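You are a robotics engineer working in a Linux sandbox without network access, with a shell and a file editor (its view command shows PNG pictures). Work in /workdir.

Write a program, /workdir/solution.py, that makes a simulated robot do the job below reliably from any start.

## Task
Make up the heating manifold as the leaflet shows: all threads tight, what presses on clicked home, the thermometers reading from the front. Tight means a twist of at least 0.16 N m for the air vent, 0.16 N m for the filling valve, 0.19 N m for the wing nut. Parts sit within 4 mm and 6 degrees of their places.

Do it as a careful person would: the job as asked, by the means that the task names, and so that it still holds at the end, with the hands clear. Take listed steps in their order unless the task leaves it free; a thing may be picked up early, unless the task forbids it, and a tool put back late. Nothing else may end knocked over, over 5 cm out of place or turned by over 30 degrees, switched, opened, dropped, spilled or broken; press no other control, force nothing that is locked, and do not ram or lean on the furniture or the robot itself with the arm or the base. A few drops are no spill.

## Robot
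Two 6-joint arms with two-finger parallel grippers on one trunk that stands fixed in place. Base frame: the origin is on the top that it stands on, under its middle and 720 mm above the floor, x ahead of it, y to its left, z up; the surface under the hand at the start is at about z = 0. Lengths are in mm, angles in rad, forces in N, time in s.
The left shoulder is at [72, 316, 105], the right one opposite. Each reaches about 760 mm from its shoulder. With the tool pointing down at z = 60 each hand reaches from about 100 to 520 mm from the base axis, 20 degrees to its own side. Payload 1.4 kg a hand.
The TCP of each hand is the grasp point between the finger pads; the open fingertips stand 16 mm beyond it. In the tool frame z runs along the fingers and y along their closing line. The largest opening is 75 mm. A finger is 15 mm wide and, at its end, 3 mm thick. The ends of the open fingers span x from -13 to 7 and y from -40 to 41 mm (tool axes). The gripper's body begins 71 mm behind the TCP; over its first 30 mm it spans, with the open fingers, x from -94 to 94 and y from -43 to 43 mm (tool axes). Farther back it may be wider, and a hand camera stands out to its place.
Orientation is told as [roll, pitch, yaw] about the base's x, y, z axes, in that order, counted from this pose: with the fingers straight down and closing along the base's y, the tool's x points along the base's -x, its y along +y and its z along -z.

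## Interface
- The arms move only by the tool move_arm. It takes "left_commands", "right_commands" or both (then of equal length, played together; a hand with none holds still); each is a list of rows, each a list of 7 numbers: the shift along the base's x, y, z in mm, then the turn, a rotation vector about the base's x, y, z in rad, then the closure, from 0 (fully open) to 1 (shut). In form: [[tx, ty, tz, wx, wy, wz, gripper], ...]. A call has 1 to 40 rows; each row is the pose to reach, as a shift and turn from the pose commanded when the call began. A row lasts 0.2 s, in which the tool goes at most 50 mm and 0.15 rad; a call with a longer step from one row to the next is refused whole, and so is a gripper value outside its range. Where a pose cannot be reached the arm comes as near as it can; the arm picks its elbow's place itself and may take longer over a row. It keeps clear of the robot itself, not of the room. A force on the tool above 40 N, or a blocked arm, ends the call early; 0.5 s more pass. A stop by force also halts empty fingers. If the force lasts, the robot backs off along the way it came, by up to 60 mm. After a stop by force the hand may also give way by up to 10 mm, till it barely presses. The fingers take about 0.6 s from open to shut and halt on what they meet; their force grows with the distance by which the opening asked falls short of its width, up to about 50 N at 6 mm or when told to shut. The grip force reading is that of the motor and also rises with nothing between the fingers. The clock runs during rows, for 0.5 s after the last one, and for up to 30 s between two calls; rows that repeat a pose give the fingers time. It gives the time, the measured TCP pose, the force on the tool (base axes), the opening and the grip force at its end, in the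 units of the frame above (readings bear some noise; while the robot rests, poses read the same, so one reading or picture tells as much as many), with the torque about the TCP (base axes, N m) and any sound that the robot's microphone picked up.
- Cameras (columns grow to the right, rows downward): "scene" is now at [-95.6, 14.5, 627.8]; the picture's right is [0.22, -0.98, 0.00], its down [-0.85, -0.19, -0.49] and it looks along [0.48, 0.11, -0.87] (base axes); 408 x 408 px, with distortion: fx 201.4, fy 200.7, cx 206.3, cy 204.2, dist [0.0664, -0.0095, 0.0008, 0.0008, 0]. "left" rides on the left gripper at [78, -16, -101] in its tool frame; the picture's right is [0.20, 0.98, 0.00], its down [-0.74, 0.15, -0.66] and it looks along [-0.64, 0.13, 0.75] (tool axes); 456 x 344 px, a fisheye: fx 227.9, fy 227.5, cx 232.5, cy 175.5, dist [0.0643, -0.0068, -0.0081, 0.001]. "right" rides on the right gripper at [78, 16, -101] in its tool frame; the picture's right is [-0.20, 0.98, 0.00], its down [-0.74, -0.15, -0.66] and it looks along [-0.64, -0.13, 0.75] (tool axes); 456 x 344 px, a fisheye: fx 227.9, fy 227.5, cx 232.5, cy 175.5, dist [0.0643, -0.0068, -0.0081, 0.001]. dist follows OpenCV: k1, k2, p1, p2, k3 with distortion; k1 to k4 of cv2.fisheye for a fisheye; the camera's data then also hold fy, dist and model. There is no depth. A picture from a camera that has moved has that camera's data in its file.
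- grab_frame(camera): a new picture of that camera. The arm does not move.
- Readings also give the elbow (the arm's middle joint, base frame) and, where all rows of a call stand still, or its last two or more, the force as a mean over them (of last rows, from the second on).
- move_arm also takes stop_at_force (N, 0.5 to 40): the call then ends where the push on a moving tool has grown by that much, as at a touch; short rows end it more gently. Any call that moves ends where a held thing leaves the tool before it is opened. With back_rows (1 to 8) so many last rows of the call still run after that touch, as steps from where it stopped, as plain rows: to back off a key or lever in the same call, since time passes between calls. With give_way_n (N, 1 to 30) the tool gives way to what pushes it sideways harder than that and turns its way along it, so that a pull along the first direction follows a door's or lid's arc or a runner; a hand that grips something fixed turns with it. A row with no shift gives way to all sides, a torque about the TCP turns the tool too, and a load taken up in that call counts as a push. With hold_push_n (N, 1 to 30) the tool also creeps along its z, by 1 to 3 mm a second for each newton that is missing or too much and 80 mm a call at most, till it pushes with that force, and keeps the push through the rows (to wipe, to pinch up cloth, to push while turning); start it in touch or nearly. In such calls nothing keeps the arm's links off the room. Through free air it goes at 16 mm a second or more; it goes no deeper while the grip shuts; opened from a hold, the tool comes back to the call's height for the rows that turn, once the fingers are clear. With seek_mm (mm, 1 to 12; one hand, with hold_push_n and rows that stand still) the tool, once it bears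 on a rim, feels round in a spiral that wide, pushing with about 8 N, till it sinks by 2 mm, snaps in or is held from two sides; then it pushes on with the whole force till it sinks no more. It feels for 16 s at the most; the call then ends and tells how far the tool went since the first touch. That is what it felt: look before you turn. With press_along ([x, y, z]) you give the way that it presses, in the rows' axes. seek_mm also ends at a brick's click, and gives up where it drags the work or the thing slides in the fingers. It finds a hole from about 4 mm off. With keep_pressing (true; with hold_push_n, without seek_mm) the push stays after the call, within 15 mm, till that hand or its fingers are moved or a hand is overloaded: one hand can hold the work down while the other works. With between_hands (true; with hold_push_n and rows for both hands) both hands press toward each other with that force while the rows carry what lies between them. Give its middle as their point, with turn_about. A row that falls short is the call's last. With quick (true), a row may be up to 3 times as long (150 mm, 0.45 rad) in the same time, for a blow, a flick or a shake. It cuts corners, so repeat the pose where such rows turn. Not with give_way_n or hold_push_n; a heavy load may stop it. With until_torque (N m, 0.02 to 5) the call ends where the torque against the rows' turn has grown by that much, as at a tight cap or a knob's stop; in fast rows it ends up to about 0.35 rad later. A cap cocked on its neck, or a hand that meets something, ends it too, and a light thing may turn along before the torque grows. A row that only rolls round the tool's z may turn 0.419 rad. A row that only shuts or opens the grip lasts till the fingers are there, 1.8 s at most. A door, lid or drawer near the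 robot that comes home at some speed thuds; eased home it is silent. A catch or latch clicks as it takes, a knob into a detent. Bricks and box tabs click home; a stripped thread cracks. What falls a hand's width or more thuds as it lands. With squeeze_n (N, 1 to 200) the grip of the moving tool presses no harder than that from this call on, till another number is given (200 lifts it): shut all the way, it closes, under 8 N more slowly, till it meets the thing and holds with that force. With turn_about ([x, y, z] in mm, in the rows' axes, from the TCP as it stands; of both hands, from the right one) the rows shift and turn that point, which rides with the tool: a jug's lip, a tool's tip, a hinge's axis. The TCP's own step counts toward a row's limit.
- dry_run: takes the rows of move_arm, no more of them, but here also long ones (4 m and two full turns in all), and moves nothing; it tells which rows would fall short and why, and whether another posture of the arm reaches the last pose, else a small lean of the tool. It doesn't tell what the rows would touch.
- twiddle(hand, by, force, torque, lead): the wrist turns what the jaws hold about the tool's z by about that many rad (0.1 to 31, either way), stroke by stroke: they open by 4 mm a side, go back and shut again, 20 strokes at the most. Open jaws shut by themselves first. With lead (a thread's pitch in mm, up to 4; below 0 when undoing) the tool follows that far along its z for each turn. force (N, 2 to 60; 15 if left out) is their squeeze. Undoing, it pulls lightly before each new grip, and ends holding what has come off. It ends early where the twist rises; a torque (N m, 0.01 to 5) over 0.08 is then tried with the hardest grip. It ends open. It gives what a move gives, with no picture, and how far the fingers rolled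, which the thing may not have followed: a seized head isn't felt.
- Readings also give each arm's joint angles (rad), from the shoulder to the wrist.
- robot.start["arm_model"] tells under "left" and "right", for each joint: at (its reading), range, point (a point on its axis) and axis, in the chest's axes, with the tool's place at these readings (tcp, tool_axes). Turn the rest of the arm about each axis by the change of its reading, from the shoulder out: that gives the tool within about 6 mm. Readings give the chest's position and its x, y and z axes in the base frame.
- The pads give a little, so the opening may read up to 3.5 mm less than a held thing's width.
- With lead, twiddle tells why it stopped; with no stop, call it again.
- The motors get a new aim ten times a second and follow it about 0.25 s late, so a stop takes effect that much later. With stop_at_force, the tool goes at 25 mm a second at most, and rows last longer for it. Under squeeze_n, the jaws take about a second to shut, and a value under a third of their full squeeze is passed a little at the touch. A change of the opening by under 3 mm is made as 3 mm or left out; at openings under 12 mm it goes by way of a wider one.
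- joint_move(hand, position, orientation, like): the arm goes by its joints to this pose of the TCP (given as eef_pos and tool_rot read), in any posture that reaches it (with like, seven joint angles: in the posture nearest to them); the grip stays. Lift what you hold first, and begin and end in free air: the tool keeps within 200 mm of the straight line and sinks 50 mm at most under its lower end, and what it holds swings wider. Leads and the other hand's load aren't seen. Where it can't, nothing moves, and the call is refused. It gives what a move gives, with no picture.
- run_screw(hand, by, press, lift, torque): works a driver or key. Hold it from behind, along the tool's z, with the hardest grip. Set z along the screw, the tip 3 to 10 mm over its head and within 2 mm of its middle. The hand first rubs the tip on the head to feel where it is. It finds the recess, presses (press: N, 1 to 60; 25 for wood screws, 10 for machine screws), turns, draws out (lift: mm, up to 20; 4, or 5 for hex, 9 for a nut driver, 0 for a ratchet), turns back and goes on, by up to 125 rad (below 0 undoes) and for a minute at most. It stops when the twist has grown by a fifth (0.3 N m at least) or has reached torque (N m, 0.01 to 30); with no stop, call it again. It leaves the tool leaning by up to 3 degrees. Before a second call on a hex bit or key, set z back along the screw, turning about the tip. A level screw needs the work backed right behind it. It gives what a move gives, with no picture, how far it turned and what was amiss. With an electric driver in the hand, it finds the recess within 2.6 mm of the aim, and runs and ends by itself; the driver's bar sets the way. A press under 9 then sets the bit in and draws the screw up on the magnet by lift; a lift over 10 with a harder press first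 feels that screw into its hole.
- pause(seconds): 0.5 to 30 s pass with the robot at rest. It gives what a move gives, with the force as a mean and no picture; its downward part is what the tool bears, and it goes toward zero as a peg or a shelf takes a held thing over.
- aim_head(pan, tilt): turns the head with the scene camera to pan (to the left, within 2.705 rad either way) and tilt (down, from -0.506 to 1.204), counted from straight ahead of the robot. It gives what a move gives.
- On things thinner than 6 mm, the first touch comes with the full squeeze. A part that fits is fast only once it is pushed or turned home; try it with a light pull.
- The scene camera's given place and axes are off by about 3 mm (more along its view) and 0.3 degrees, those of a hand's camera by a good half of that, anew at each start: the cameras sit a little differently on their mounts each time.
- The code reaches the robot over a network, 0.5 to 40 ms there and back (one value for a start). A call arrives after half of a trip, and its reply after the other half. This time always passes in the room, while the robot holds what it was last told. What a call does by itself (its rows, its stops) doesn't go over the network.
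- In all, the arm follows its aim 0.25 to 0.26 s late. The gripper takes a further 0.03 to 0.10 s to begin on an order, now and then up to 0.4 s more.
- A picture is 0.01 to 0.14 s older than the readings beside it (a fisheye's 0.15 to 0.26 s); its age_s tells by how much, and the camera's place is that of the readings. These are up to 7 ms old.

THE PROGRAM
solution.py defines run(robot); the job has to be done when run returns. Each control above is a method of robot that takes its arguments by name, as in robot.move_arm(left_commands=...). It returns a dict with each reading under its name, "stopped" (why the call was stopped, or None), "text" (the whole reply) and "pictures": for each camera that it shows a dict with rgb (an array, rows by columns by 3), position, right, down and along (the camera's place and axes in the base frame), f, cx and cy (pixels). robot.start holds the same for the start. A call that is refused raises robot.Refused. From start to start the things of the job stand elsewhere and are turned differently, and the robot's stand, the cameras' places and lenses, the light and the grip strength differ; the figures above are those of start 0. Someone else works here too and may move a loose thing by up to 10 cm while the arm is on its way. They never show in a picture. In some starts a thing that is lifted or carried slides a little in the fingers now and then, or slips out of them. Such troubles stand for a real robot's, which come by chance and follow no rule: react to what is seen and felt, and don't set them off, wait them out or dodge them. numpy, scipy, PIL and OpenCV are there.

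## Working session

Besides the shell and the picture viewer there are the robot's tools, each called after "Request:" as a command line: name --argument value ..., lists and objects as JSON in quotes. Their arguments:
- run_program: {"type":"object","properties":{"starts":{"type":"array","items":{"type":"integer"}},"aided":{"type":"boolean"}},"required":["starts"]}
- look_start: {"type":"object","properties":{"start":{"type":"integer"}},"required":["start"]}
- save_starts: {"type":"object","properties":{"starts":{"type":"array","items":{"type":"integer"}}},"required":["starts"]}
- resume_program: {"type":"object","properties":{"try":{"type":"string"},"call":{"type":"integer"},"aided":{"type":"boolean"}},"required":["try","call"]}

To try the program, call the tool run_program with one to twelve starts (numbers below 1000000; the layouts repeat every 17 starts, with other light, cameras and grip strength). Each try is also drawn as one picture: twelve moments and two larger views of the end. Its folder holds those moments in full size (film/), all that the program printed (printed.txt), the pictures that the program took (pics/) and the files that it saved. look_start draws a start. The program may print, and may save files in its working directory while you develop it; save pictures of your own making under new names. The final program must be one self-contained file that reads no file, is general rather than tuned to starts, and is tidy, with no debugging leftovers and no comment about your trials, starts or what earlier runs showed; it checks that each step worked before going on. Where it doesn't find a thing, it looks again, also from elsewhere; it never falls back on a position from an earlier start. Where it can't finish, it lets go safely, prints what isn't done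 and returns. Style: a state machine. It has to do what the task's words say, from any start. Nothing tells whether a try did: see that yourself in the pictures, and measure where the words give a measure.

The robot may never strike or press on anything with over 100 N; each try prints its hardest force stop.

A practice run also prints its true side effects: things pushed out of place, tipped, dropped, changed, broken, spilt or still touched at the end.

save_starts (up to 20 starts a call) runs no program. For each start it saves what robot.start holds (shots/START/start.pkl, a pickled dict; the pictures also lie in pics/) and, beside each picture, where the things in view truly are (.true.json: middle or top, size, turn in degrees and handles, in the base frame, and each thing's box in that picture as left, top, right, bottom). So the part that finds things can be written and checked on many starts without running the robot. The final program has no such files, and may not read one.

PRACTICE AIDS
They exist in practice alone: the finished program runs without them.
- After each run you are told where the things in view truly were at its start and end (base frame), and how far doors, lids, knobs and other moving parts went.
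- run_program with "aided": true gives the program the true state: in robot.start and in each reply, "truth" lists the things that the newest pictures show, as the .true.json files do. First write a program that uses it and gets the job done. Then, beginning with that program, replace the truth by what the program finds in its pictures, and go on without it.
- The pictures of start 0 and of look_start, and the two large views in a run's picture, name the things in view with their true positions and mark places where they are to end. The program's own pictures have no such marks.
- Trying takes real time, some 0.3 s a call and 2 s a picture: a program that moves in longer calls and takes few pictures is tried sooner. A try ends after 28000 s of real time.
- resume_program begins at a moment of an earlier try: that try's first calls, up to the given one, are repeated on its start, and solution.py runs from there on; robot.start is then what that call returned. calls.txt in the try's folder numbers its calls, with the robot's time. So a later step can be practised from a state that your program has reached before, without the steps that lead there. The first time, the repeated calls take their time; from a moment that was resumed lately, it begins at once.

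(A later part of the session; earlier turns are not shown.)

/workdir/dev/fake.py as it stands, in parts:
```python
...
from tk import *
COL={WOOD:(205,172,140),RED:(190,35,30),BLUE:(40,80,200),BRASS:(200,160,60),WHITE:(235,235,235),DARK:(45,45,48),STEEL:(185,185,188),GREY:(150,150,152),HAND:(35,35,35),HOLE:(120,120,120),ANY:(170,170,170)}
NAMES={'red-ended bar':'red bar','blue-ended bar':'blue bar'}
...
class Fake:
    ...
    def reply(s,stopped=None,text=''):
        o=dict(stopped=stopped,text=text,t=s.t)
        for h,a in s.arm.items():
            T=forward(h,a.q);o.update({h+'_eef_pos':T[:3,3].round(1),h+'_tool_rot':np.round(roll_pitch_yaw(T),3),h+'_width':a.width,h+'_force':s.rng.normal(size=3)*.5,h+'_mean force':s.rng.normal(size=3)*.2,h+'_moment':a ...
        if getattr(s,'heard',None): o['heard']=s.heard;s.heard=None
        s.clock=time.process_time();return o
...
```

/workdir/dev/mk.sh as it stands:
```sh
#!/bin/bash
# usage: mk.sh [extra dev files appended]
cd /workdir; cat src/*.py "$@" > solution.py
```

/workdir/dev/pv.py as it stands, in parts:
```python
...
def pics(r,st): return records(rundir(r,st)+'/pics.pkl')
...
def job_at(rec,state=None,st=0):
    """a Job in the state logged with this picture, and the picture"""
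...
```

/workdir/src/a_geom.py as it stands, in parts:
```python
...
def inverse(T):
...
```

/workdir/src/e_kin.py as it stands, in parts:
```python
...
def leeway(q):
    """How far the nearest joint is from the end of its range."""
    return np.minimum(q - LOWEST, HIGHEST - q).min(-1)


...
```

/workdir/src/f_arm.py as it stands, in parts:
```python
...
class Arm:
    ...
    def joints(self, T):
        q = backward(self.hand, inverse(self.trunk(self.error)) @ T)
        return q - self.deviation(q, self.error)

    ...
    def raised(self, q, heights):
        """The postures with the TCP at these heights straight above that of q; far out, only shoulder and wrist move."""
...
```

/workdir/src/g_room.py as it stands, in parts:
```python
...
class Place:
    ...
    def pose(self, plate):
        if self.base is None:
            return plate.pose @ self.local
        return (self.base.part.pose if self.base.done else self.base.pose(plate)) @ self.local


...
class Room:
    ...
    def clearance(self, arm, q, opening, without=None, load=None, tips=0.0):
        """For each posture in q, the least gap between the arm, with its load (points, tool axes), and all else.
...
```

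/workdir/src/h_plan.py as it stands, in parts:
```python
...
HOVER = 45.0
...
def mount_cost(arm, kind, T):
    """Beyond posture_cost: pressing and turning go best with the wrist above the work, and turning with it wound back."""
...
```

```bash
cd /workdir; dev/mk.sh dev/logger.py; python3 -m pyflakes solution.py 2>&1 | head -5; cd dev; timeout 420 python3 fake.py 0 2>&1 | tail -30; grep -n "EXCEPTION" -A12 ../v/f0/log.txt | head -30; tail -3 ../v/f0/log.txt
```

```text
python3.13: No module named pyflakes
Traceback (most recent call last):
  File "/workdir/dev/fake.py", line 121, in <module>
    R=Fake(st);runpy.run_path(sys.argv[2] if len(sys.argv)>2 else '/workdir/solution.py')['run'](R)
               ~~~~~~~~~~~~~~~~~~~~~~~~~~~~~~~~~~~~~~~~~~~~~~~~~~~~~~~~~~~~~~~~~~~~~~~~~~~~~~~~~^^^
  File "/workdir/solution.py", line 2748, in run
    b = restore(Spy(robot), CK) if CK else Job(Spy(robot)); _ROB['dump'] = lambda: dump(b); state = b.choose if CK else None
                                           ~~~^^^^^^^^^^^^
  File "/workdir/solution.py", line 2486, in __init__
    super().__init__(robot)
    ~~~~~~~~~~~~~~~~^^^^^^^
  File "/workdir/solution.py", line 2236, in __init__
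    super().__init__(robot)
    ~~~~~~~~~~~~~~~~^^^^^^^
  File "/workdir/solution.py", line 1791, in __init__
    self.arms = [Arm(robot, hand) for hand in SIDE]
                 ~~~^^^^^^^^^^^^^
  File "/workdir/solution.py", line 849, in __init__
    self.note(robot.start)
    ~~~~~~~~~^^^^^^^^^^^^^
  File "/workdir/solution.py", line 853, in note
    q = refined(self.hand, np.delete(reply[self.hand + '_joint angles'], 2), reported_pose(reply, self.hand), 0.0004)
                                     ~~~~~^^^^^^^^^^^^^^^^^^^^^^^^^^^^^
KeyError: 'right_joint angles'
```

```bash
cd /workdir/dev; sed -i "s/o.update({h+'_eef_pos'/o.update({h+'_joint angles':np.insert(a.q,2,0).round(3),h+'_eef_pos'/; s/HOLE:(120,120,120)/CHROME:(120,120,125),HOLE:(120,120,120)/" fake.py; timeout 400 python3 fake.py 0 2>&1 | tail -30 | cut -c1-200; grep -n "EXCEPTION" -A12 ../v/f0/log.txt | head -30; tail -3 ../v/f0/log.txt
```

```text
   FAKE: left hand -14.5 into table at t=3500
   FAKE: left hand -14.5 into table at t=3500
   FAKE: left hand -14.5 into table at t=3501
   FAKE: left hand -13.7 into table at t=3502
   FAKE: left hand -8.0 into control unit at t=3502
   FAKE: left hand -6.0 into control unit at t=3502
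   FAKE: left hand -3.0 into control unit at t=3502
   FAKE: left hand -5.0 into control unit at t=3565
   FAKE: left hand -3.0 into control unit at t=3565
   FAKE: left hand -5.0 into control unit at t=3565
   FAKE: left hand -5.0 into control unit at t=3566
   FAKE: left hand -5.0 into control unit at t=3566
   FAKE: left hand -5.0 into control unit at t=3566
   FAKE: left hand -4.0 into control unit at t=3567
   FAKE: left hand -5.0 into control unit at t=3633
   FAKE: left hand -6.0 into control unit at t=3633
   FAKE: left hand -7.0 into control unit at t=3633
   FAKE: left hand -7.0 into control unit at t=3634
   FAKE: left hand -7.0 into control unit at t=3634
   FAKE: left hand -7.0 into control unit at t=3634
   FAKE: left hand -5.0 into control unit at t=3635
   FAKE: left hand -5.0 into control unit at t=3635
   FAKE: left hand -4.0 into control unit at t=3703
   FAKE: left hand -6.0 into control unit at t=3704
   FAKE: left hand -7.0 into control unit at t=3704
   FAKE: left hand -7.0 into control unit at t=3704
   FAKE: left hand -7.0 into control unit at t=3704
   FAKE: left hand -7.0 into control unit at t=3704
   FAKE: left hand -7.0 into control unit at t=3705
trouble: the red bar does not go onto its place
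4057 1881    hold red bar sup 0.998 first 0.998 n 279 moved [-0.002 0.01 -0.013 -0 -0 0] w 34.6
4057 1881    manifold sup 0.828 n 274 off [0.7 3.1 -0.7|0.011 -0.005 -0.001]
4057 1881    SEEN [35.7 -19.5 -10.0|-0.041 -0.053 -0.000] h -0.038 view -1.74
```

```bash
cd /workdir/dev; pgrep -af "fake.py" ; grep -n "PLAN\|DONE\|TROUBLE" ../v/f0/log.txt | head -12 | cut -c1-150; awk '/PLAN red bar/{c++} c>=1' ../v/f0/log.txt | grep "SEEN\|steered\|lowered\|scrub [01] \|PLAN\|grip" | head -24 | cut -c1-190
```

```text
96: 592 414 PLAN control unit [575 375 16.5] merit 0.954 left cost 1.5923657 final True tilt 0.393
103: 605 424 TROUBLE there is no room to set the control unit down
112: 617 433 PLAN control unit [406 528 16.9] merit 0.971 left cost 1.6654555 final True tilt 0.394
120: 627 443 TROUBLE there is no room to set the control unit down
129: 637 452 PLAN control unit [381 526 16.9] merit 0.983 left cost 1.6752 final True tilt 0.394
137: 649 463 TROUBLE there is no room to set the control unit down
146: 659 472 PLAN control unit [379 526 16.9] merit 0.983 left cost 1.6772392 final True tilt 0.394
173: 692 500 DONE control unit
176: 692 500 PLAN red bar [202 432 25.9] merit 0.982 left cost 8.915155 final False tilt 0.39
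190: 729 524 PLAN red bar [179 427 25.7] merit 0.982 left cost 0.55580425 final True tilt 0.392
297:1149 697 TROUBLE the red bar does not go onto its place
399:1545 858 TROUBLE the red bar does not go onto its place
 692 500 PLAN red bar [202 432 25.9] merit 0.982 left cost 8.915155 final False tilt 0.39
 709 510   grip red bar above -0.344 off [0.9 0.1 -0.7|0.033 -0.016 -0.013] width 34.8 of 36 loose False F -0.017
 729 524 PLAN red bar [179 427 25.7] merit 0.982 left cost 0.55580425 final True tilt 0.392
 746 534   grip red bar above -0.086 off [0.1 -0.6 -0.1|-0.037 0.005 0.018] width 34.8 of 36 loose False F 0.107
 755 540    SEEN [12.1 -11.9 81.7|-0.112 -0.166 -0.007] h 91.6 view -1.46
 759 542    SEEN [6.6 -9.9 34.6|-0.062 -0.058 -0.007] h 42.5 view -1.48
 770 548   steered [-8.0 6.0 0.0|0.023 0.028 0.002] from [-4.7 8.7 0.0|0.044 0.024 0.006] beyond 0
 770 549    SEEN [9.0 -7.0 147.5|-0.152 -0.286 -0.005] h 154 view -1.35
 785 555   steered [-16.8 9.7 0.0|0.020 0.040 0.002] from [-9.3 5.6 0.0|0.018 0.036 0.002] beyond 0
 785 556    SEEN [-5.4 0.3 252.6|-0.260 -0.492 -0.009] h 251 view -1.2
 805 562   steered [-21.0 14.4 0.0|0.028 0.026 0.007] from [-18.4 9.6 0.0|0.019 0.041 0.005] beyond 0
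 821 564   lowered [22.3 -14.4 -26.7|0.003 0.031 -0.008] F -0.083
 821 565    SEEN [18.5 -14.5 -29.6|0.001 0.049 -0.005] h -20.3 view -1.68
 825 568    SEEN [28.4 -19.0 62.9|-0.079 -0.126 -0.006] h 75.7 view -1.64
 837 574   steered [-8.1 5.4 0.0|-0.013 -0.028 0.002] from [-24.7 16.5 0.0|0.034 0.041 0.005] beyond 0
 837 575    SEEN [7.3 -6.4 162.1|-0.136 -0.253 -0.006] h 168 view -1.37
 852 581   steered [-14.4 8.5 0.0|-0.011 -0.021 0.002] from [-9.1 5.5 0.0|-0.014 -0.026 0.002] beyond 0
 852 582    SEEN [-12.6 2.7 265.7|-0.244 -0.458 -0.010] h 260 view -1.17
 870 588   steered [-22.1 12.8 0.0|-0.006 -0.012 0.007] from [-15.8 9.5 0.0|-0.012 -0.022 0.004] beyond 0
 887 590   lowered [16.2 -8.8 -35.9|0.055 0.100 -0.013] F 0.245
 887 591    SEEN [12.0 -8.2 -38.8|0.053 0.116 -0.008] h -33.9 view -1.7
 892 594    SEEN [19.3 -15.2 58.5|-0.026 -0.047 -0.015] h 69.2 view -1.61
 908 600   steered [-6.7 5.1 0.0|-0.015 -0.013 0.001] from [-16.1 12.1 0.0|-0.015 -0.032 0.014] beyond 0
 908 601    SEEN [8.1 -5.0 140.8|-0.115 -0.231 -0.002] h 146 view -1.38
```

```bash
cd /workdir/dev; cat > t77.py <<'EOF'
from pv import *
R=pics('f',0);rec=[r for r in R if r['load']=='control unit'][1]
b,arm,pic=job_at(rec,st=0);place=b.place;part=arm.load;room=b.room
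print(rec['n'],arm.width)
for T in place.pose(room.plate)@part.kind.turns:
    tool=T@inverse(arm.held);q=arm.raised(arm.joints(tool),(0,15,30,HOVER))
    print('mount',mount_cost(arm,part.kind,tool[None]),'leeway',leeway(q),'open',room.clearance(arm,q,arm.width+12,part,tips=6.),'shut',room.clearance(arm,q[:2],arm.width,part,tips=6.))
print([r['n'] for r in R if r['load']=='control unit'])
EOF
python3 t77.py; sed -n 97,104p ../v/f0/log.txt | cut -c1-170; grep -c "no room to set" ../runs/01[5-8]*/log.txt | grep -v ":0"
```

```text
428 42.54928618540691
mount [0.65] leeway [0.26  0.25  0.242 0.236] open [ 1.549 11.957 19.    19.   ] shut [-1.251 12.071]
mount [inf] leeway [-0.313 -0.313 -0.313 -0.313] open [-1.999  8.616 19.    19.   ] shut [-2.     8.784]
[424, 428, 443, 447, 463, 467, 482, 486, 488, 494, 497]
 592 414 STATE pick
 598 418    remeasure control unit q 0.939 first 0.939 hidden False n 273 moved [-0.4 -0.8 0.6|0.003 -0.001 0.006]
 600 420    remeasure control unit q 0.971 first 0.971 hidden False n 233 moved [0.1 0.0 -0.2|0.000 -0.000 0.000]
 603 422   grip control unit above -7.21 off [-4.3 -0.9 -6.0|-0.003 -0.022 -0.003] width 42.5 of 44 loose False F 0.08
 605 424    hold control unit sup 0.978 first 0.978 n 156 moved [0.033 -0.103 0.15 -0.001 0 -0.003] w 42.5
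 605 424 STATE offer
 605 424 TROUBLE there is no room to set the control unit down
 605 424 STATE recover
../runs/017_start0/log.txt:8
```

Request:
run_program --starts '[34,35,36,37,38,39,41,42,43,44,46,48]'

```text
start 34: the program ran to its end; ended at 4004 s after 2579 calls; force stops 0; side effects: none; picture: runs/019_start34/film.png
truly, at the start (base frame, mm): red-ended bar middle [202.0, 432.0, 26.0], turned -78.0 degrees; blue-ended bar middle [109.0, 13.0, 26.0], turned -93.0 degrees; clamp middle [449.0, -227.0, 9.0], turned 5.0 degrees; clamp middle [505.0, -210.0, 9.0], turned -170.0 degrees; control unit middle [576.0, 375.0, 17.0], turned -169.0 degrees; wing nut middle [279.0, -251.0, 9.0], turned 54.0 degrees; wing nut middle [351.0, -192.0, 9.0], turned -136.0 degrees; flow meter middle [394.0, 242.0, 28.0], turned -68.0 degrees; flow meter middle [304.0, 242.0, 28.0], turned -82.0 degrees; flow meter middle [455.0, 278.0, 28.0], turned -86.0 degrees; flow meter middle [380.0, 436.0, 28.0], turned -64.0 degrees; actuator middle [224.0, -174.0, 20.0], turned 118.0 degrees; actuator middle [557.0, -421.0, 20.0], turned -146.0 degrees; actuator middle [324.0, -416.0, 20.0], turned 114.0 degrees; actuator middle [420.0, -413.0, 20.0], turned 158.0 degrees; red thermometer middle [521.0, 276.0, 13.0], turned -65.0 degrees
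truly, at the end (base frame, mm): red-ended bar middle [444.0, 60.0, 45.0], turned -90.0 degrees; blue-ended bar middle [335.0, 61.0, 45.0], turned -90.0 degrees; clamp middle [398.0, 171.0, 55.0], turned -90.0 degrees; clamp middle [397.0, -69.0, 55.0], turned -91.0 degrees; control unit middle [513.0, 50.0, 21.0], turned 90.0 degrees; wing nut middle [399.0, 171.0, 75.0], turned 63.0 degrees; wing nut middle [398.0, -69.0, 75.0], turned 126.0 degrees; flow meter middle [452.0, -24.0, 86.0], turned -160.0 degrees; flow meter middle [453.0, 126.0, 86.0], turned -110.0 degrees; flow meter middle [453.0, 76.0, 86.0], turned 168.0 degrees; flow meter middle [453.0, 26.0, 86.0], turned 100.0 degrees; actuator middle [344.0, 127.0, 83.0], turned -120.0 degrees; actuator middle [343.0, 27.0, 83.0], turned -163.0 degrees; actuator middle [343.0, 77.0, 83.0], turned -86.0 degrees; actuator middle [342.0, -23.0, 83.0], turned 25.0 degrees; red thermometer middle [454.0, 211.0, 74.0], turned -90.0 degrees
trouble: the clamp lies otherwise than thought
done: control unit
done: red bar
done: blue bar
done: right clamp
done: left clamp
done: right wing nut
done: left wing nut
done: flow meter 1
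trouble: the flow meter lies otherwise than thought
done: flow meter 2
done: flow meter 3
trouble: the flow meter lies otherwise than thought
done: flow meter 4
done: actuator 1
done: actuator 2
trouble: the actuator is not where it was
done: actuator 3
done: actuator 4
done: red thermometer
done: blue thermometer
trouble: there is no room to turn the filling valve
done: filling valve
trouble: there is no room to turn the air vent
trouble: there is no room to turn the air vent
done: air vent
the manifold is made up

start 35: the program ran to its end; ended at 5609 s after 3433 calls; force stops 0; side effects: none; picture: runs/019_start35/film.png
truly, at the start (base frame, mm): red-ended bar middle [199.0, 191.0, 26.0], turned -84.0 degrees; blue-ended bar middle [167.0, -303.0, 26.0], turned -90.0 degrees; clamp middle [402.0, -315.0, 9.0], turned 14.0 degrees; clamp middle [534.0, -320.0, 9.0], turned -149.0 degrees; control unit middle [472.0, 420.0, 17.0], turned 51.0 degrees; wing nut middle [392.0, -484.0, 9.0], turned -39.0 degrees; wing nut middle [510.0, -559.0, 9.0], turned -44.0 degrees; flow meter middle [315.0, 196.0, 28.0], turned -117.0 degrees; flow meter middle [361.0, 249.0, 12.0], turned 3.0 degrees; flow meter middle [343.0, 305.0, 28.0], turned -98.0 degrees; flow meter middle [366.0, 375.0, 28.0], turned -80.0 degrees; actuator middle [246.0, -71.0, 20.0], turned -14.0 degrees; actuator middle [259.0, -228.0, 20.0], turned -67.0 degrees; actuator middle [324.0, -413.0, 25.0], turned -120.0 degrees; actuator middle [235.0, -410.0, 20.0], turned 88.0 degrees; red thermometer middle [412.0, 178.0, 13.0], turned -75.0 degrees
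truly, at the end (base frame, mm): red-ended bar middle [447.0, -38.0, 45.0], turned -91.0 degrees; blue-ended bar middle [337.0, -37.0, 45.0], turned -91.0 degrees; clamp middle [399.0, -167.0, 55.0], turned -91.0 degrees; clamp middle [402.0, 72.0, 56.0], turned 89.0 degrees; control unit middle [514.0, -48.0, 21.0], turned -90.0 degrees; wing nut middle [400.0, -168.0, 75.0], turned -71.0 degrees; wing nut middle [401.0, 72.0, 83.0], turned -22.0 degrees; flow meter middle [456.0, 28.0, 86.0], turned -142.0 degrees; flow meter middle [455.0, -72.0, 86.0], turned 159.0 degrees; flow meter middle [456.0, -22.0, 86.0], turned 113.0 degrees; flow meter middle [455.0, -122.0, 86.0], turned 128.0 degrees; actuator middle [344.0, -121.0, 83.0], turned 35.0 degrees; actuator middle [346.0, 29.0, 83.0], turned 177.0 degrees; actuator middle [345.0, -71.0, 83.0], turned 15.0 degrees; actuator middle [345.0, -21.0, 83.0], turned -21.0 degrees; red thermometer middle [457.0, 113.0, 74.0], turned -90.0 degrees
done: control unit
done: red bar
done: blue bar
done: right clamp
trouble: the clamp does not go onto its place
trouble: the clamp does not go onto its place
done: left clamp
trouble: the wing nut does not go onto its place
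trouble: the wing nut does not go onto its place
done: right wing nut
trouble: the right arm was stopped (stopped in row 21 (right hand): the held thing left the tool; the commanded pose is now the measured one)
trouble: the fingers did not close on the wing nut as they should
trouble: the wing nut lies otherwise than thought
trouble: the fingers did not close on the wing nut as they should
trouble: the wing nut lies otherwise than thought
trouble: the right arm was stopped (stopped in row 4 (right hand): the held thing left the tool; the commanded pose is now the measured one)
trouble: the wing nut is not where it was
trouble: the wing nut does not go onto its place
trouble: the wing nut does not go onto its place
trouble: the wing nut does not go onto its place
trouble: the wing nut does not go onto its place
trouble: there is no room to turn the wing nut
done: flow meter 1
done: flow meter 2
done: flow meter 3
trouble: the flow meter is not where it was
done: flow meter 4
trouble: the right arm was stopped (stopped in row 8 (right hand): the held thing left the tool; the commanded pose is now the measured one)
done: actuator 1
trouble: the right arm was stopped (stopped in row 8 (right hand): the held thing left the tool; the commanded pose is now the measured one)
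done: actuator 2
trouble: the actuator is not where it was
done: actuator 3
trouble: the right arm has no clear way
trouble: the right arm has no clear way
done: actuator 4
done: red thermometer
trouble: the blue thermometer lies otherwise than thought
done: blue thermometer
done: filling valve
done: air vent
not done: left wing nut

start 36: the program ran to its end; ended at 5212 s after 3336 calls; force stops 0; side effects: none; picture: runs/019_start36/film.png
truly, at the start (base frame, mm): red-ended bar middle [213.0, 182.0, 26.0], turned -90.0 degrees; blue-ended bar middle [178.0, -228.0, 26.0], turned 90.0 degrees; clamp middle [495.0, -423.0, 9.0], turned -93.0 degrees; clamp middle [239.0, -525.0, 9.0], turned 97.0 degrees; control unit middle [523.0, 273.0, 17.0], turned 165.0 degrees; wing nut middle [432.0, -369.0, 9.0], turned -11.0 degrees; wing nut middle [301.0, -413.0, 9.0], turned -28.0 degrees; flow meter middle [419.0, 183.0, 28.0], turned -86.0 degrees; flow meter middle [357.0, 187.0, 28.0], turned -102.0 degrees; flow meter middle [326.0, 282.0, 28.0], turned -120.0 degrees; flow meter middle [403.0, 361.0, 28.0], turned -79.0 degrees; actuator middle [480.0, -486.0, 20.0], turned 157.0 degrees; actuator middle [300.0, -266.0, 20.0], turned -108.0 degrees; actuator middle [424.0, -269.0, 20.0], turned -122.0 degrees; actuator middle [561.0, -513.0, 20.0], turned 169.0 degrees; red thermometer middle [477.0, 152.0, 13.0], turned -78.0 degrees
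truly, at the end (base frame, mm): red-ended bar middle [464.0, 288.0, 45.0], turned -71.0 degrees; blue-ended bar middle [359.0, 253.0, 45.0], turned -71.0 degrees; clamp middle [462.0, 150.0, 55.0], turned -72.0 degrees; clamp middle [383.0, 375.0, 55.0], turned 109.0 degrees; control unit middle [531.0, 301.0, 21.0], turned 109.0 degrees; wing nut middle [463.0, 149.0, 75.0], turned -50.0 degrees; wing nut middle [383.0, 376.0, 75.0], turned 69.0 degrees; flow meter middle [450.0, 353.0, 86.0], turned -10.0 degrees; flow meter middle [499.0, 211.0, 86.0], turned 125.0 degrees; flow meter middle [467.0, 306.0, 86.0], turned -72.0 degrees; flow meter middle [483.0, 258.0, 86.0], turned 177.0 degrees; actuator middle [378.0, 223.0, 83.0], turned 50.0 degrees; actuator middle [362.0, 270.0, 83.0], turned 146.0 degrees; actuator middle [345.0, 318.0, 83.0], turned -89.0 degrees; actuator middle [395.0, 176.0, 83.0], turned 118.0 degrees; red thermometer middle [422.0, 433.0, 74.0], turned -70.0 degrees
ft arm was stopped (stopped in row 4 (left hand): the held thing left the tool; the commanded pose is now the measured one)
done: control unit
done: red bar
done: blue bar
done: right clamp
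done: left clamp
trouble: the right arm was stopped (stopped in row 8 (right hand): the held thing left the tool; the commanded pose is now the measured one)
done: right wing nut
trouble: the right arm was stopped (stopped in row 4 (right hand): the held thing left the tool; the commanded pose is now the measured one)
trouble: the fingers did not close on the wing nut as they should
trouble: the wing nut lies otherwise than thought
trouble: the wing nut does not go onto its place
trouble: the wing nut does not go onto its place
trouble: the wing nut does not go onto its place
trouble: the wing nut does not go onto its place
done: left wing nut
done: flow meter 1
done: flow meter 2
trouble: the flow meter is not where it was
trouble: the flow meter lies otherwise than thought
trouble: the flow meter lies otherwise than thought
trouble: the hand does not get down to the flow meter
trouble: the hand does not get down to the flow meter
trouble: the hand does not get down to the flow meter
trouble: the flow meter is not where it was
trouble: the flow meter is not where it was
trouble: the hand does not get down to the flow meter
trouble: the hand does not get down to the flow meter
trouble: the hand does not get down to the flow meter
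trouble: the hand does not get down to the flow meter
trouble: the fingers did not close on the flow meter as they should
trouble: the manifold cannot be made out
done: flow meter 3
done: flow meter 4
trouble: the right arm was stopped (stopped in row 8 (right hand): the held thing left the tool; the commanded pose is now the measured one)
done: actuator 1
done: actuator 2
done: actuator 3
trouble: the right arm was stopped (stopped in row 13 (right hand): the held thing left the tool; the commanded pose is now the measured one)
trouble: the right arm was stopped (stopped in row 10 (right hand): the held thing left the tool; the commanded pose is now the measured one)
done: actuator 4
trouble: the red thermometer lies otherwise than thought
done: red thermometer
trouble: the air vent is not where it was
trouble: there is no room to turn the air vent
trouble: there is no room to turn the air vent
trouble: there is no room to turn the air vent
trouble: there is no room to turn the air vent
done: filling valve
not done: blue thermometer, air vent

start 37: the program ran to its end; ended at 4575 s after 2609 calls; force stops 1, the hardest at 40 N; side effects: none; picture: runs/019_start37/film.png
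truly, at the start (base frame, mm): red-ended bar middle [204.0, 232.0, 26.0], turned -100.0 degrees; blue-ended bar middle [156.0, -184.0, 26.0], turned -91.0 degrees; clamp middle [588.0, -498.0, 9.0], turned 87.0 degrees; clamp middle [470.0, -274.0, 9.0], turned 1.0 degrees; control unit middle [453.0, 379.0, 17.0], turned -9.0 degrees; wing nut middle [409.0, -220.0, 9.0], turned 142.0 degrees; wing nut middle [360.0, -403.0, 9.0], turned 37.0 degrees; flow meter middle [429.0, 289.0, 28.0], turned -122.0 degrees; flow meter middle [301.0, 193.0, 28.0], turned -113.0 degrees; flow meter middle [331.0, 309.0, 28.0], turned -82.0 degrees; flow meter middle [335.0, 382.0, 12.0], turned -3.0 degrees; actuator middle [287.0, -280.0, 20.0], turned -81.0 degrees; actuator middle [379.0, -508.0, 20.0], turned 139.0 degrees; actuator middle [406.0, -318.0, 20.0], turned 47.0 degrees; actuator middle [528.0, -388.0, 20.0], turned 155.0 degrees; red thermometer middle [529.0, 201.0, 13.0], turned -125.0 degrees
truly, at the end (base frame, mm): red-ended bar middle [446.0, 12.0, 45.0], turned -90.0 degrees; blue-ended bar middle [337.0, 9.0, 45.0], turned -90.0 degrees; clamp middle [401.0, 120.0, 56.0], turned 91.0 degrees; clamp middle [399.0, -119.0, 55.0], turned -89.0 degrees; control unit middle [514.0, 0.0, 21.0], turned -90.0 degrees; wing nut middle [400.0, -119.0, 75.0], turned -66.0 degrees; wing nut middle [399.0, -447.0, 9.0], turned -39.0 degrees; flow meter middle [455.0, 28.0, 86.0], turned -126.0 degrees; flow meter middle [455.0, 78.0, 86.0], turned -114.0 degrees; flow meter middle [455.0, -22.0, 86.0], turned -159.0 degrees; flow meter middle [455.0, -72.0, 86.0], turned 168.0 degrees; actuator middle [345.0, -25.0, 83.0], turned -102.0 degrees; actuator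 middle [345.0, 25.0, 83.0], turned -180.0 degrees; actuator middle [345.0, -75.0, 83.0], turned -179.0 degrees; actuator middle [345.0, 75.0, 83.0], turned 171.0 degrees; red thermometer middle [455.0, 163.0, 74.0], turned -90.0 degrees
done: control unit
done: red bar
done: blue bar
done: right clamp
done: left clamp
done: right wing nut
trouble: the hand does not get down to the wing nut
trouble: the fingers did not close on the wing nut as they should
trouble: the wing nut lies otherwise than thought
trouble: the wing nut lies otherwise than thought
trouble: the fingers did not close on the wing nut as they should
trouble: the wing nut lies otherwise than thought
trouble: the wing nut lies otherwise than thought
trouble: the wing nut is not where it was
trouble: the right arm has no clear way
trouble: the right arm has no clear way
trouble: the right arm has no clear way
trouble: the right arm has no clear way
done: flow meter 1
done: flow meter 2
done: flow meter 3
done: flow meter 4
trouble: the hand does not get down to the actuator
trouble: the actuator is not where it was
done: actuator 1
done: actuator 2
trouble: the actuator lies otherwise than thought
done: actuator 3
done: actuator 4
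trouble: the red thermometer lies otherwise than thought
trouble: the left arm was stopped (stopped in row 3 (left hand): the force on the tool passed its limit at 40 N (the readings are from after the stop); the commanded pose is now the measured one)
done: red thermometer
done: blue thermometer
done: filling valve
trouble: there is no room to turn the air vent
trouble: there is no room to turn the air vent
done: air vent
not done: left wing nut

start 38: the program ran to its end; ended at 3264 s after 2048 calls; force stops 0; side effects: none; picture: runs/019_start38/film.png
truly, at the start (base frame, mm): red-ended bar middle [239.0, 96.0, 26.0], turned 85.0 degrees; blue-ended bar middle [199.0, -474.0, 26.0], turned -170.0 degrees; clamp middle [443.0, -460.0, 9.0], turned -171.0 degrees; clamp middle [568.0, -473.0, 9.0], turned -139.0 degrees; control unit middle [595.0, 213.0, 17.0], turned -107.0 degrees; flow meter middle [331.0, 72.0, 12.0], turned 76.0 degrees; flow meter middle [330.0, 149.0, 28.0], turned -106.0 degrees; flow meter middle [373.0, 240.0, 28.0], turned -120.0 degrees; flow meter middle [329.0, 333.0, 12.0], turned 19.0 degrees; actuator middle [159.0, -272.0, 20.0], turned 46.0 degrees; actuator middle [379.0, -655.0, 20.0], turned 14.0 degrees; actuator middle [536.0, -346.0, 20.0], turned 71.0 degrees; actuator middle [247.0, -607.0, 20.0], turned 91.0 degrees; red thermometer middle [450.0, 54.0, 13.0], turned -79.0 degrees; blue thermometer middle [434.0, 145.0, 13.0], turned -98.0 degrees; air vent middle [503.0, 130.0, 16.0], turned 49.0 degrees
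truly, at the end (base frame, mm): red-ended bar middle [446.0, -141.0, 45.0], turned -90.0 degrees; blue-ended bar middle [335.0, -143.0, 45.0], turned -90.0 degrees; clamp middle [399.0, -270.0, 55.0], turned -90.0 degrees; clamp middle [398.0, -30.0, 55.0], turned -90.0 degrees; control unit middle [513.0, -149.0, 21.0], turned -90.0 degrees; wing nut middle [399.0, -30.0, 75.0], turned 113.0 degrees; wing nut middle [399.0, -270.0, 75.0], turned -103.0 degrees; flow meter middle [454.0, -125.0, 86.0], turned 115.0 degrees; flow meter middle [454.0, -75.0, 86.0], turned -61.0 degrees; flow meter middle [454.0, -175.0, 86.0], turned -96.0 degrees; flow meter middle [455.0, -225.0, 86.0], turned -61.0 degrees; actuator middle [343.0, -77.0, 83.0], turned 35.0 degrees; actuator middle [343.0, -177.0, 83.0], turned -74.0 degrees; actuator middle [343.0, -127.0, 83.0], turned 145.0 degrees; actuator middle [344.0, -227.0, 83.0], turned -68.0 degrees; red thermometer middle [453.0, 10.0, 74.0], turned -89.0 degrees
done: control unit
done: red bar
done: blue bar
done: right clamp
done: left clamp
done: right wing nut
trouble: the fingers did not close on the wing nut as they should
trouble: the wing nut lies otherwise than thought
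done: left wing nut
done: flow meter 1
done: flow meter 2
done: flow meter 3
done: flow meter 4
trouble: the hand does not get down to the actuator
trouble: the right arm was stopped (stopped in row 7 (right hand): the held thing left the tool; the commanded pose is now the measured one)
done: actuator 1
done: actuator 2
done: actuator 3
done: actuator 4
done: red thermometer
done: blue thermometer
done: filling valve
done: air vent
the manifold is made up

start 39: the program ran to its end; ended at 13575 s after 7648 calls; force stops 0; side effects: wj flow dial on the floor; picture: runs/019_start39/film.png
truly, at the start (base frame, mm): red-ended bar middle [196.0, 439.0, 26.0], turned 92.0 degrees; blue-ended bar middle [179.0, -19.0, 26.0], turned -79.0 degrees; clamp middle [452.0, -119.0, 9.0], turned 110.0 degrees; clamp middle [610.0, -212.0, 9.0], turned 173.0 degrees; control unit middle [596.0, 456.0, 17.0], turned 104.0 degrees; wing nut middle [298.0, -52.0, 9.0], turned 64.0 degrees; wing nut middle [299.0, -249.0, 9.0], turned -108.0 degrees; flow meter middle [331.0, 386.0, 28.0], turned -79.0 degrees; flow meter middle [279.0, 335.0, 28.0], turned -93.0 degrees; flow meter middle [360.0, 438.0, 28.0], turned -127.0 degrees; flow meter middle [401.0, 536.0, 12.0], turned 141.0 degrees; actuator middle [478.0, -263.0, 20.0], turned 103.0 degrees; actuator middle [309.0, -127.0, 20.0], turned -93.0 degrees; actuator middle [374.0, -317.0, 20.0], turned -76.0 degrees; actuator middle [481.0, -366.0, 20.0], turned 7.0 degrees; red thermometer middle [434.0, 361.0, 13.0], turned -83.0 degrees
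truly, at the end (base frame, mm): red-ended bar middle [452.0, 152.0, 45.0], turned -89.0 degrees; blue-ended bar middle [342.0, 152.0, 45.0], turned -89.0 degrees; clamp middle [408.0, 26.0, 56.0], turned 88.0 degrees; clamp middle [403.0, 264.0, 55.0], turned 91.0 degrees; control unit middle [520.0, 147.0, 21.0], turned -89.0 degrees; wing nut middle [408.0, 25.0, 83.0], turned -119.0 degrees; wing nut middle [403.0, 265.0, 75.0], turned -144.0 degrees; flow meter middle [460.0, 218.0, 86.0], turned 1.0 degrees; flow meter middle [460.0, 168.0, 86.0], turned 148.0 degrees; flow meter middle [461.0, 118.0, 86.0], turned 151.0 degrees; flow meter middle [462.0, 68.0, 86.0], turned 40.0 degrees; actuator middle [351.0, 118.0, 83.0], turned -46.0 degrees; actuator middle [349.0, 218.0, 83.0], turned -107.0 degrees; actuator middle [350.0, 168.0, 83.0], turned -143.0 degrees; actuator middle [352.0, 68.0, 83.0], turned -124.0 degrees; blue thermometer middle [347.0, 303.0, 74.0], turned -88.0 degrees
rs did not close on the clamp as they should
trouble: the fingers did not close on the clamp as they should
trouble: the clamp does not go onto its place
trouble: the clamp does not go onto its place
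trouble: the clamp does not go onto its place
trouble: the clamp does not go onto its place
trouble: the clamp does not go onto its place
trouble: the clamp does not go onto its place
trouble: the clamp does not go onto its place
trouble: the clamp does not go onto its place
trouble: the clamp does not go onto its place
trouble: the clamp does not go onto its place
trouble: the clamp does not go onto its place
trouble: the clamp does not go onto its place
done: left clamp
trouble: the wing nut does not go onto its place
trouble: the wing nut does not go onto its place
trouble: the wing nut does not go onto its place
trouble: the wing nut does not go onto its place
trouble: the wing nut does not go onto its place
trouble: the wing nut does not go onto its place
trouble: the wing nut does not go onto its place
trouble: the wing nut does not go onto its place
trouble: the wing nut does not go onto its place
trouble: the wing nut does not go onto its place
trouble: the wing nut does not go onto its place
trouble: the wing nut does not go onto its place
trouble: the wing nut does not go onto its place
trouble: the wing nut does not go onto its place
trouble: the wing nut does not go onto its place
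trouble: the wing nut does not go onto its place
trouble: the wing nut does not go onto its place
trouble: the wing nut does not go onto its place
trouble: the wing nut does not go onto its place
trouble: the wing nut does not go onto its place
trouble: the wing nut does not go onto its place
trouble: the wing nut does not go onto its place
trouble: there is no room to turn the wing nut
done: left wing nut
done: flow meter 1
done: flow meter 2
done: flow meter 3
done: flow meter 4
done: actuator 1
done: actuator 2
done: actuator 3
done: actuator 4
trouble: the red thermometer sits on the rim
done: blue thermometer
trouble: there is no room to turn the filling valve
done: filling valve
trouble: the right arm was stopped (stopped in row 8 (right hand): the held thing left the tool; the commanded pose is now the measured one)
trouble: there is no room to turn the air vent
trouble: there is no room to turn the air vent
trouble: there is no room to turn the air vent
trouble: there is no room to turn the air vent
not done: right clamp, right wing nut, red thermometer, air vent

start 41: the program ran to its end; ended at 3686 s after 2312 calls; force stops 0; side effects: none; picture: runs/019_start41/film.png
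truly, at the start (base frame, mm): red-ended bar middle [199.0, 193.0, 26.0], turned 85.0 degrees; blue-ended bar middle [237.0, -244.0, 26.0], turned -86.0 degrees; clamp middle [415.0, -340.0, 9.0], turned 0.0 degrees; clamp middle [501.0, -397.0, 9.0], turned -176.0 degrees; control unit middle [578.0, 298.0, 17.0], turned 120.0 degrees; wing nut middle [453.0, -561.0, 9.0], turned 85.0 degrees; wing nut middle [603.0, -279.0, 9.0], turned 42.0 degrees; flow meter middle [322.0, 187.0, 28.0], turned -103.0 degrees; flow meter middle [298.0, 281.0, 28.0], turned -71.0 degrees; flow meter middle [338.0, 356.0, 28.0], turned -87.0 degrees; flow meter middle [357.0, 435.0, 12.0], turned 53.0 degrees; actuator middle [343.0, -253.0, 20.0], turned 32.0 degrees; actuator middle [358.0, -339.0, 20.0], turned -13.0 degrees; actuator middle [150.0, -494.0, 20.0], turned -59.0 degrees; actuator middle [334.0, -538.0, 20.0], turned 105.0 degrees; red thermometer middle [519.0, 195.0, 13.0], turned -71.0 degrees
truly, at the end (base frame, mm): red-ended bar middle [447.0, -43.0, 45.0], turned -90.0 degrees; blue-ended bar middle [338.0, -43.0, 45.0], turned -90.0 degrees; clamp middle [400.0, 70.0, 55.0], turned 90.0 degrees; clamp middle [400.0, -170.0, 55.0], turned 89.0 degrees; control unit middle [515.0, -50.0, 21.0], turned -90.0 degrees; wing nut middle [401.0, -169.0, 75.0], turned -62.0 degrees; wing nut middle [401.0, 71.0, 75.0], turned 132.0 degrees; flow meter middle [456.0, -77.0, 86.0], turned -66.0 degrees; flow meter middle [456.0, 23.0, 86.0], turned -65.0 degrees; flow meter middle [456.0, -27.0, 86.0], turned 84.0 degrees; flow meter middle [456.0, -127.0, 86.0], turned -165.0 degrees; actuator middle [347.0, 23.0, 83.0], turned -33.0 degrees; actuator middle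 [346.0, -127.0, 83.0], turned 108.0 degrees; actuator middle [346.0, -27.0, 83.0], turned 14.0 degrees; actuator middle [346.0, -77.0, 83.0], turned 5.0 degrees; red thermometer middle [456.0, 108.0, 74.0], turned -90.0 degrees
done: control unit
done: red bar
done: blue bar
done: right clamp
done: left clamp
done: right wing nut
trouble: the hand does not get down to the wing nut
trouble: the right arm was stopped (stopped in row 8 (right hand): the held thing left the tool; the commanded pose is now the measured one)
trouble: the wing nut does not go onto its place
trouble: there is no room to turn the wing nut
done: left wing nut
done: flow meter 1
done: flow meter 2
done: flow meter 3
done: flow meter 4
done: actuator 1
done: actuator 2
done: actuator 3
trouble: the actuator lies otherwise than thought
done: actuator 4
trouble: the red thermometer lies otherwise than thought
done: red thermometer
trouble: the blue thermometer lies otherwise than thought
done: blue thermometer
done: filling valve
done: air vent
the manifold is made up

start 42: the program ran to its end; ended at 4028 s after 2437 calls; force stops 0; side effects: none; picture: runs/019_start42/film.png
truly, at the start (base frame, mm): red-ended bar middle [216.0, 302.0, 26.0], turned -95.0 degrees; blue-ended bar middle [234.0, -114.0, 26.0], turned -91.0 degrees; clamp middle [324.0, -346.0, 9.0], turned 6.0 degrees; clamp middle [613.0, -378.0, 9.0], turned 43.0 degrees; control unit middle [496.0, 312.0, 17.0], turned -86.0 degrees; wing nut middle [441.0, -168.0, 9.0], turned -44.0 degrees; wing nut middle [410.0, -301.0, 9.0], turned 17.0 degrees; flow meter middle [312.0, 239.0, 28.0], turned -79.0 degrees; flow meter middle [337.0, 289.0, 28.0], turned -106.0 degrees; flow meter middle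 [362.0, 353.0, 28.0], turned -99.0 degrees; flow meter middle [406.0, 500.0, 12.0], turned 127.0 degrees; actuator middle [342.0, -194.0, 20.0], turned 83.0 degrees; actuator middle [243.0, -420.0, 20.0], turned 172.0 degrees; actuator middle [556.0, -259.0, 20.0], turned -34.0 degrees; actuator middle [439.0, -484.0, 20.0], turned -126.0 degrees; red thermometer middle [430.0, 258.0, 13.0], turned -91.0 degrees
truly, at the end (base frame, mm): red-ended bar middle [446.0, 61.0, 45.0], turned -91.0 degrees; blue-ended bar middle [336.0, 62.0, 45.0], turned -90.0 degrees; clamp middle [399.0, -70.0, 55.0], turned -91.0 degrees; clamp middle [400.0, 171.0, 55.0], turned -91.0 degrees; control unit middle [513.0, 50.0, 21.0], turned 90.0 degrees; wing nut middle [399.0, -70.0, 75.0], turned -70.0 degrees; wing nut middle [400.0, 170.0, 75.0], turned -106.0 degrees; flow meter middle [454.0, 77.0, 86.0], turned -123.0 degrees; flow meter middle [455.0, 127.0, 86.0], turned -102.0 degrees; flow meter middle [454.0, 27.0, 86.0], turned 58.0 degrees; flow meter middle [453.0, -23.0, 86.0], turned 135.0 degrees; actuator middle [344.0, 78.0, 83.0], turned -94.0 degrees; actuator middle [344.0, 28.0, 83.0], turned -176.0 degrees; actuator middle [344.0, -22.0, 83.0], turned -104.0 degrees; actuator middle [345.0, 128.0, 83.0], turned -112.0 degrees; red thermometer middle [456.0, 212.0, 74.0], turned -90.0 degrees
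done: control unit
done: red bar
done: blue bar
done: right clamp
done: left clamp
done: right wing nut
done: left wing nut
done: flow meter 1
done: flow meter 2
done: flow meter 3
trouble: there is no room to set the flow meter down
done: flow meter 4
done: actuator 1
trouble: the right arm has no clear way
trouble: the right arm has no clear way
trouble: the right arm has no clear way
done: actuator 2
trouble: the right arm has no clear way
trouble: the right arm has no clear way
trouble: the right arm has no clear way
done: actuator 3
done: actuator 4
trouble: the red thermometer sits on the rim
trouble: the red thermometer sits on the rim
done: red thermometer
done: blue thermometer
trouble: the filling valve does not go onto its place
done: filling valve
trouble: there is no room to turn the air vent
done: air vent
the manifold is made up

start 43: the program ran to its end; ended at 3372 s after 2176 calls; force stops 0; side effects: none; picture: runs/019_start43/film.png
truly, at the start (base frame, mm): red-ended bar middle [185.0, 139.0, 26.0], turned 100.0 degrees; blue-ended bar middle [181.0, -315.0, 26.0], turned -84.0 degrees; clamp middle [299.0, -412.0, 9.0], turned -169.0 degrees; clamp middle [442.0, -363.0, 9.0], turned -179.0 degrees; control unit middle [517.0, 327.0, 17.0], turned 40.0 degrees; wing nut middle [497.0, -485.0, 9.0], turned 79.0 degrees; wing nut middle [545.0, -307.0, 9.0], turned 141.0 degrees; flow meter middle [348.0, 114.0, 28.0], turned -109.0 degrees; flow meter middle [283.0, 147.0, 28.0], turned -91.0 degrees; flow meter middle [327.0, 234.0, 12.0], turned 14.0 degrees; flow meter middle [394.0, 359.0, 12.0], turned 92.0 degrees; actuator middle [382.0, -420.0, 20.0], turned 103.0 degrees; actuator middle [500.0, -384.0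, 20.0], turned -84.0 degrees; actuator middle [350.0, -604.0, 20.0], turned 59.0 degrees; red thermometer middle [402.0, 95.0, 13.0], turned 178.0 degrees; blue thermometer middle [400.0, 203.0, 13.0], turned -89.0 degrees
truly, at the end (base frame, mm): red-ended bar middle [446.0, -89.0, 45.0], turned -91.0 degrees; blue-ended bar middle [335.0, -89.0, 45.0], turned -90.0 degrees; clamp middle [399.0, 21.0, 56.0], turned -90.0 degrees; clamp middle [398.0, -218.0, 55.0], turned 89.0 degrees; control unit middle [513.0, -99.0, 21.0], turned 90.0 degrees; wing nut middle [399.0, -219.0, 75.0], turned -77.0 degrees; wing nut middle [400.0, 21.0, 76.0], turned 27.0 degrees; flow meter middle [454.0, -73.0, 86.0], turned -127.0 degrees; flow meter middle [455.0, -23.0, 86.0], turned -127.0 degrees; flow meter middle [454.0, -123.0, 86.0], turned -173.0 degrees; flow meter middle [453.0, -173.0, 86.0], turned -177.0 degrees; actuator middle [343.0, -173.0, 83.0], turned -63.0 degrees; actuator middle [344.0, -73.0, 83.0], turned -44.0 degrees; actuator middle [344.0, -23.0, 83.0], turned -90.0 degrees; actuator middle [344.0, -123.0, 83.0], turned 174.0 degrees; red thermometer middle [456.0, 61.0, 74.0], turned -94.0 degrees
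trouble: the red thermometer lies otherwise than thought
done: control unit
done: red bar
done: blue bar
done: right clamp
done: left clamp
done: right wing nut
trouble: there is no room to set the wing nut down
trouble: the right arm was stopped (stopped in row 1 (right hand): the held thing left the tool; the commanded pose is now the measured one)
trouble: the fingers did not close on the wing nut as they should
trouble: the wing nut lies otherwise than thought
trouble: the fingers did not close on the wing nut as they should
trouble: the wing nut lies otherwise than thought
trouble: there is no room to set the wing nut down
trouble: the hand does not get down to the wing nut
trouble: the hand does not get down to the wing nut
trouble: the left arm was stopped (stopped in row 6 (left hand): the held thing left the tool; the commanded pose is now the measured one)
done: flow meter 1
done: flow meter 2
done: flow meter 3
done: flow meter 4
done: actuator 1
done: actuator 2
done: actuator 3
done: actuator 4
done: red thermometer
done: blue thermometer
done: filling valve
trouble: the left arm was stopped (stopped in row 7 (left hand): the held thing left the tool; the commanded pose is now the measured one)
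done: air vent
not done: left wing nut

start 44: the program ran to its end; ended at 3596 s after 2365 calls; force stops 0; side effects: none; picture: runs/019_start44/film.png
truly, at the start (base frame, mm): red-ended bar middle [212.0, 207.0, 26.0], turned 107.0 degrees; blue-ended bar middle [246.0, -366.0, 26.0], turned -90.0 degrees; clamp middle [168.0, -383.0, 9.0], turned 15.0 degrees; clamp middle [492.0, -410.0, 9.0], turned -95.0 degrees; control unit middle [421.0, 275.0, 17.0], turned -84.0 degrees; wing nut middle [537.0, -477.0, 9.0], turned -139.0 degrees; wing nut middle [662.0, -567.0, 9.0], turned -177.0 degrees; flow meter middle [331.0, 59.0, 28.0], turned -88.0 degrees; flow meter middle [387.0, 151.0, 28.0], turned -98.0 degrees; flow meter middle [339.0, 136.0, 28.0], turned -86.0 degrees; flow meter middle [356.0, 322.0, 28.0], turned -91.0 degrees; actuator middle [362.0, -398.0, 20.0], turned 84.0 degrees; actuator middle [559.0, -344.0, 20.0], turned 80.0 degrees; actuator middle [390.0, -488.0, 20.0], turned 92.0 degrees; actuator middle [345.0, -625.0, 20.0], turned 107.0 degrees; red thermometer middle [494.0, 90.0, 13.0], turned -123.0 degrees
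truly, at the end (base frame, mm): red-ended bar middle [223.0, 164.0, 26.0], turned 14.0 degrees; blue-ended bar middle [336.0, -140.0, 45.0], turned -90.0 degrees; clamp middle [399.0, -28.0, 53.0], turned 89.0 degrees; clamp middle [399.0, -268.0, 52.0], turned -90.0 degrees; control unit middle [514.0, -148.0, 21.0], turned 90.0 degrees; wing nut middle [401.0, -268.0, 72.0], turned 161.0 degrees; wing nut middle [400.0, -28.0, 74.0], turned 79.0 degrees; flow meter middle [173.0, 26.0, 28.0], turned -80.0 degrees; flow meter middle [387.0, 151.0, 28.0], turned -98.0 degrees; flow meter middle [339.0, 136.0, 28.0], turned -86.0 degrees; flow meter middle [356.0, 322.0, 28.0], turned -91.0 degrees; actuator middle [362.0, -398.0, 20.0], turned 84.0 degrees; actuator middle [559.0, -344.0, 20.0], turned 80.0 degrees; actuator middle [390.0, -488.0, 20.0], turned 92.0 degrees; actuator middle [345.0, -625.0, 20.0], turned 107.0 degrees; red thermometer middle [299.0, 247.0, 13.0], turned 30.0 degrees
trouble: the red thermometer lies otherwise than thought
done: control unit
done: blue bar
done: right clamp
done: left clamp
trouble: the wing nut lies otherwise than thought
done: right wing nut
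trouble: the right arm was stopped (stopped in row 7 (right hand): the held thing left the tool; the commanded pose is now the measured one)
trouble: there is no room to turn the wing nut
trouble: the fingers did not close on the wing nut as they should
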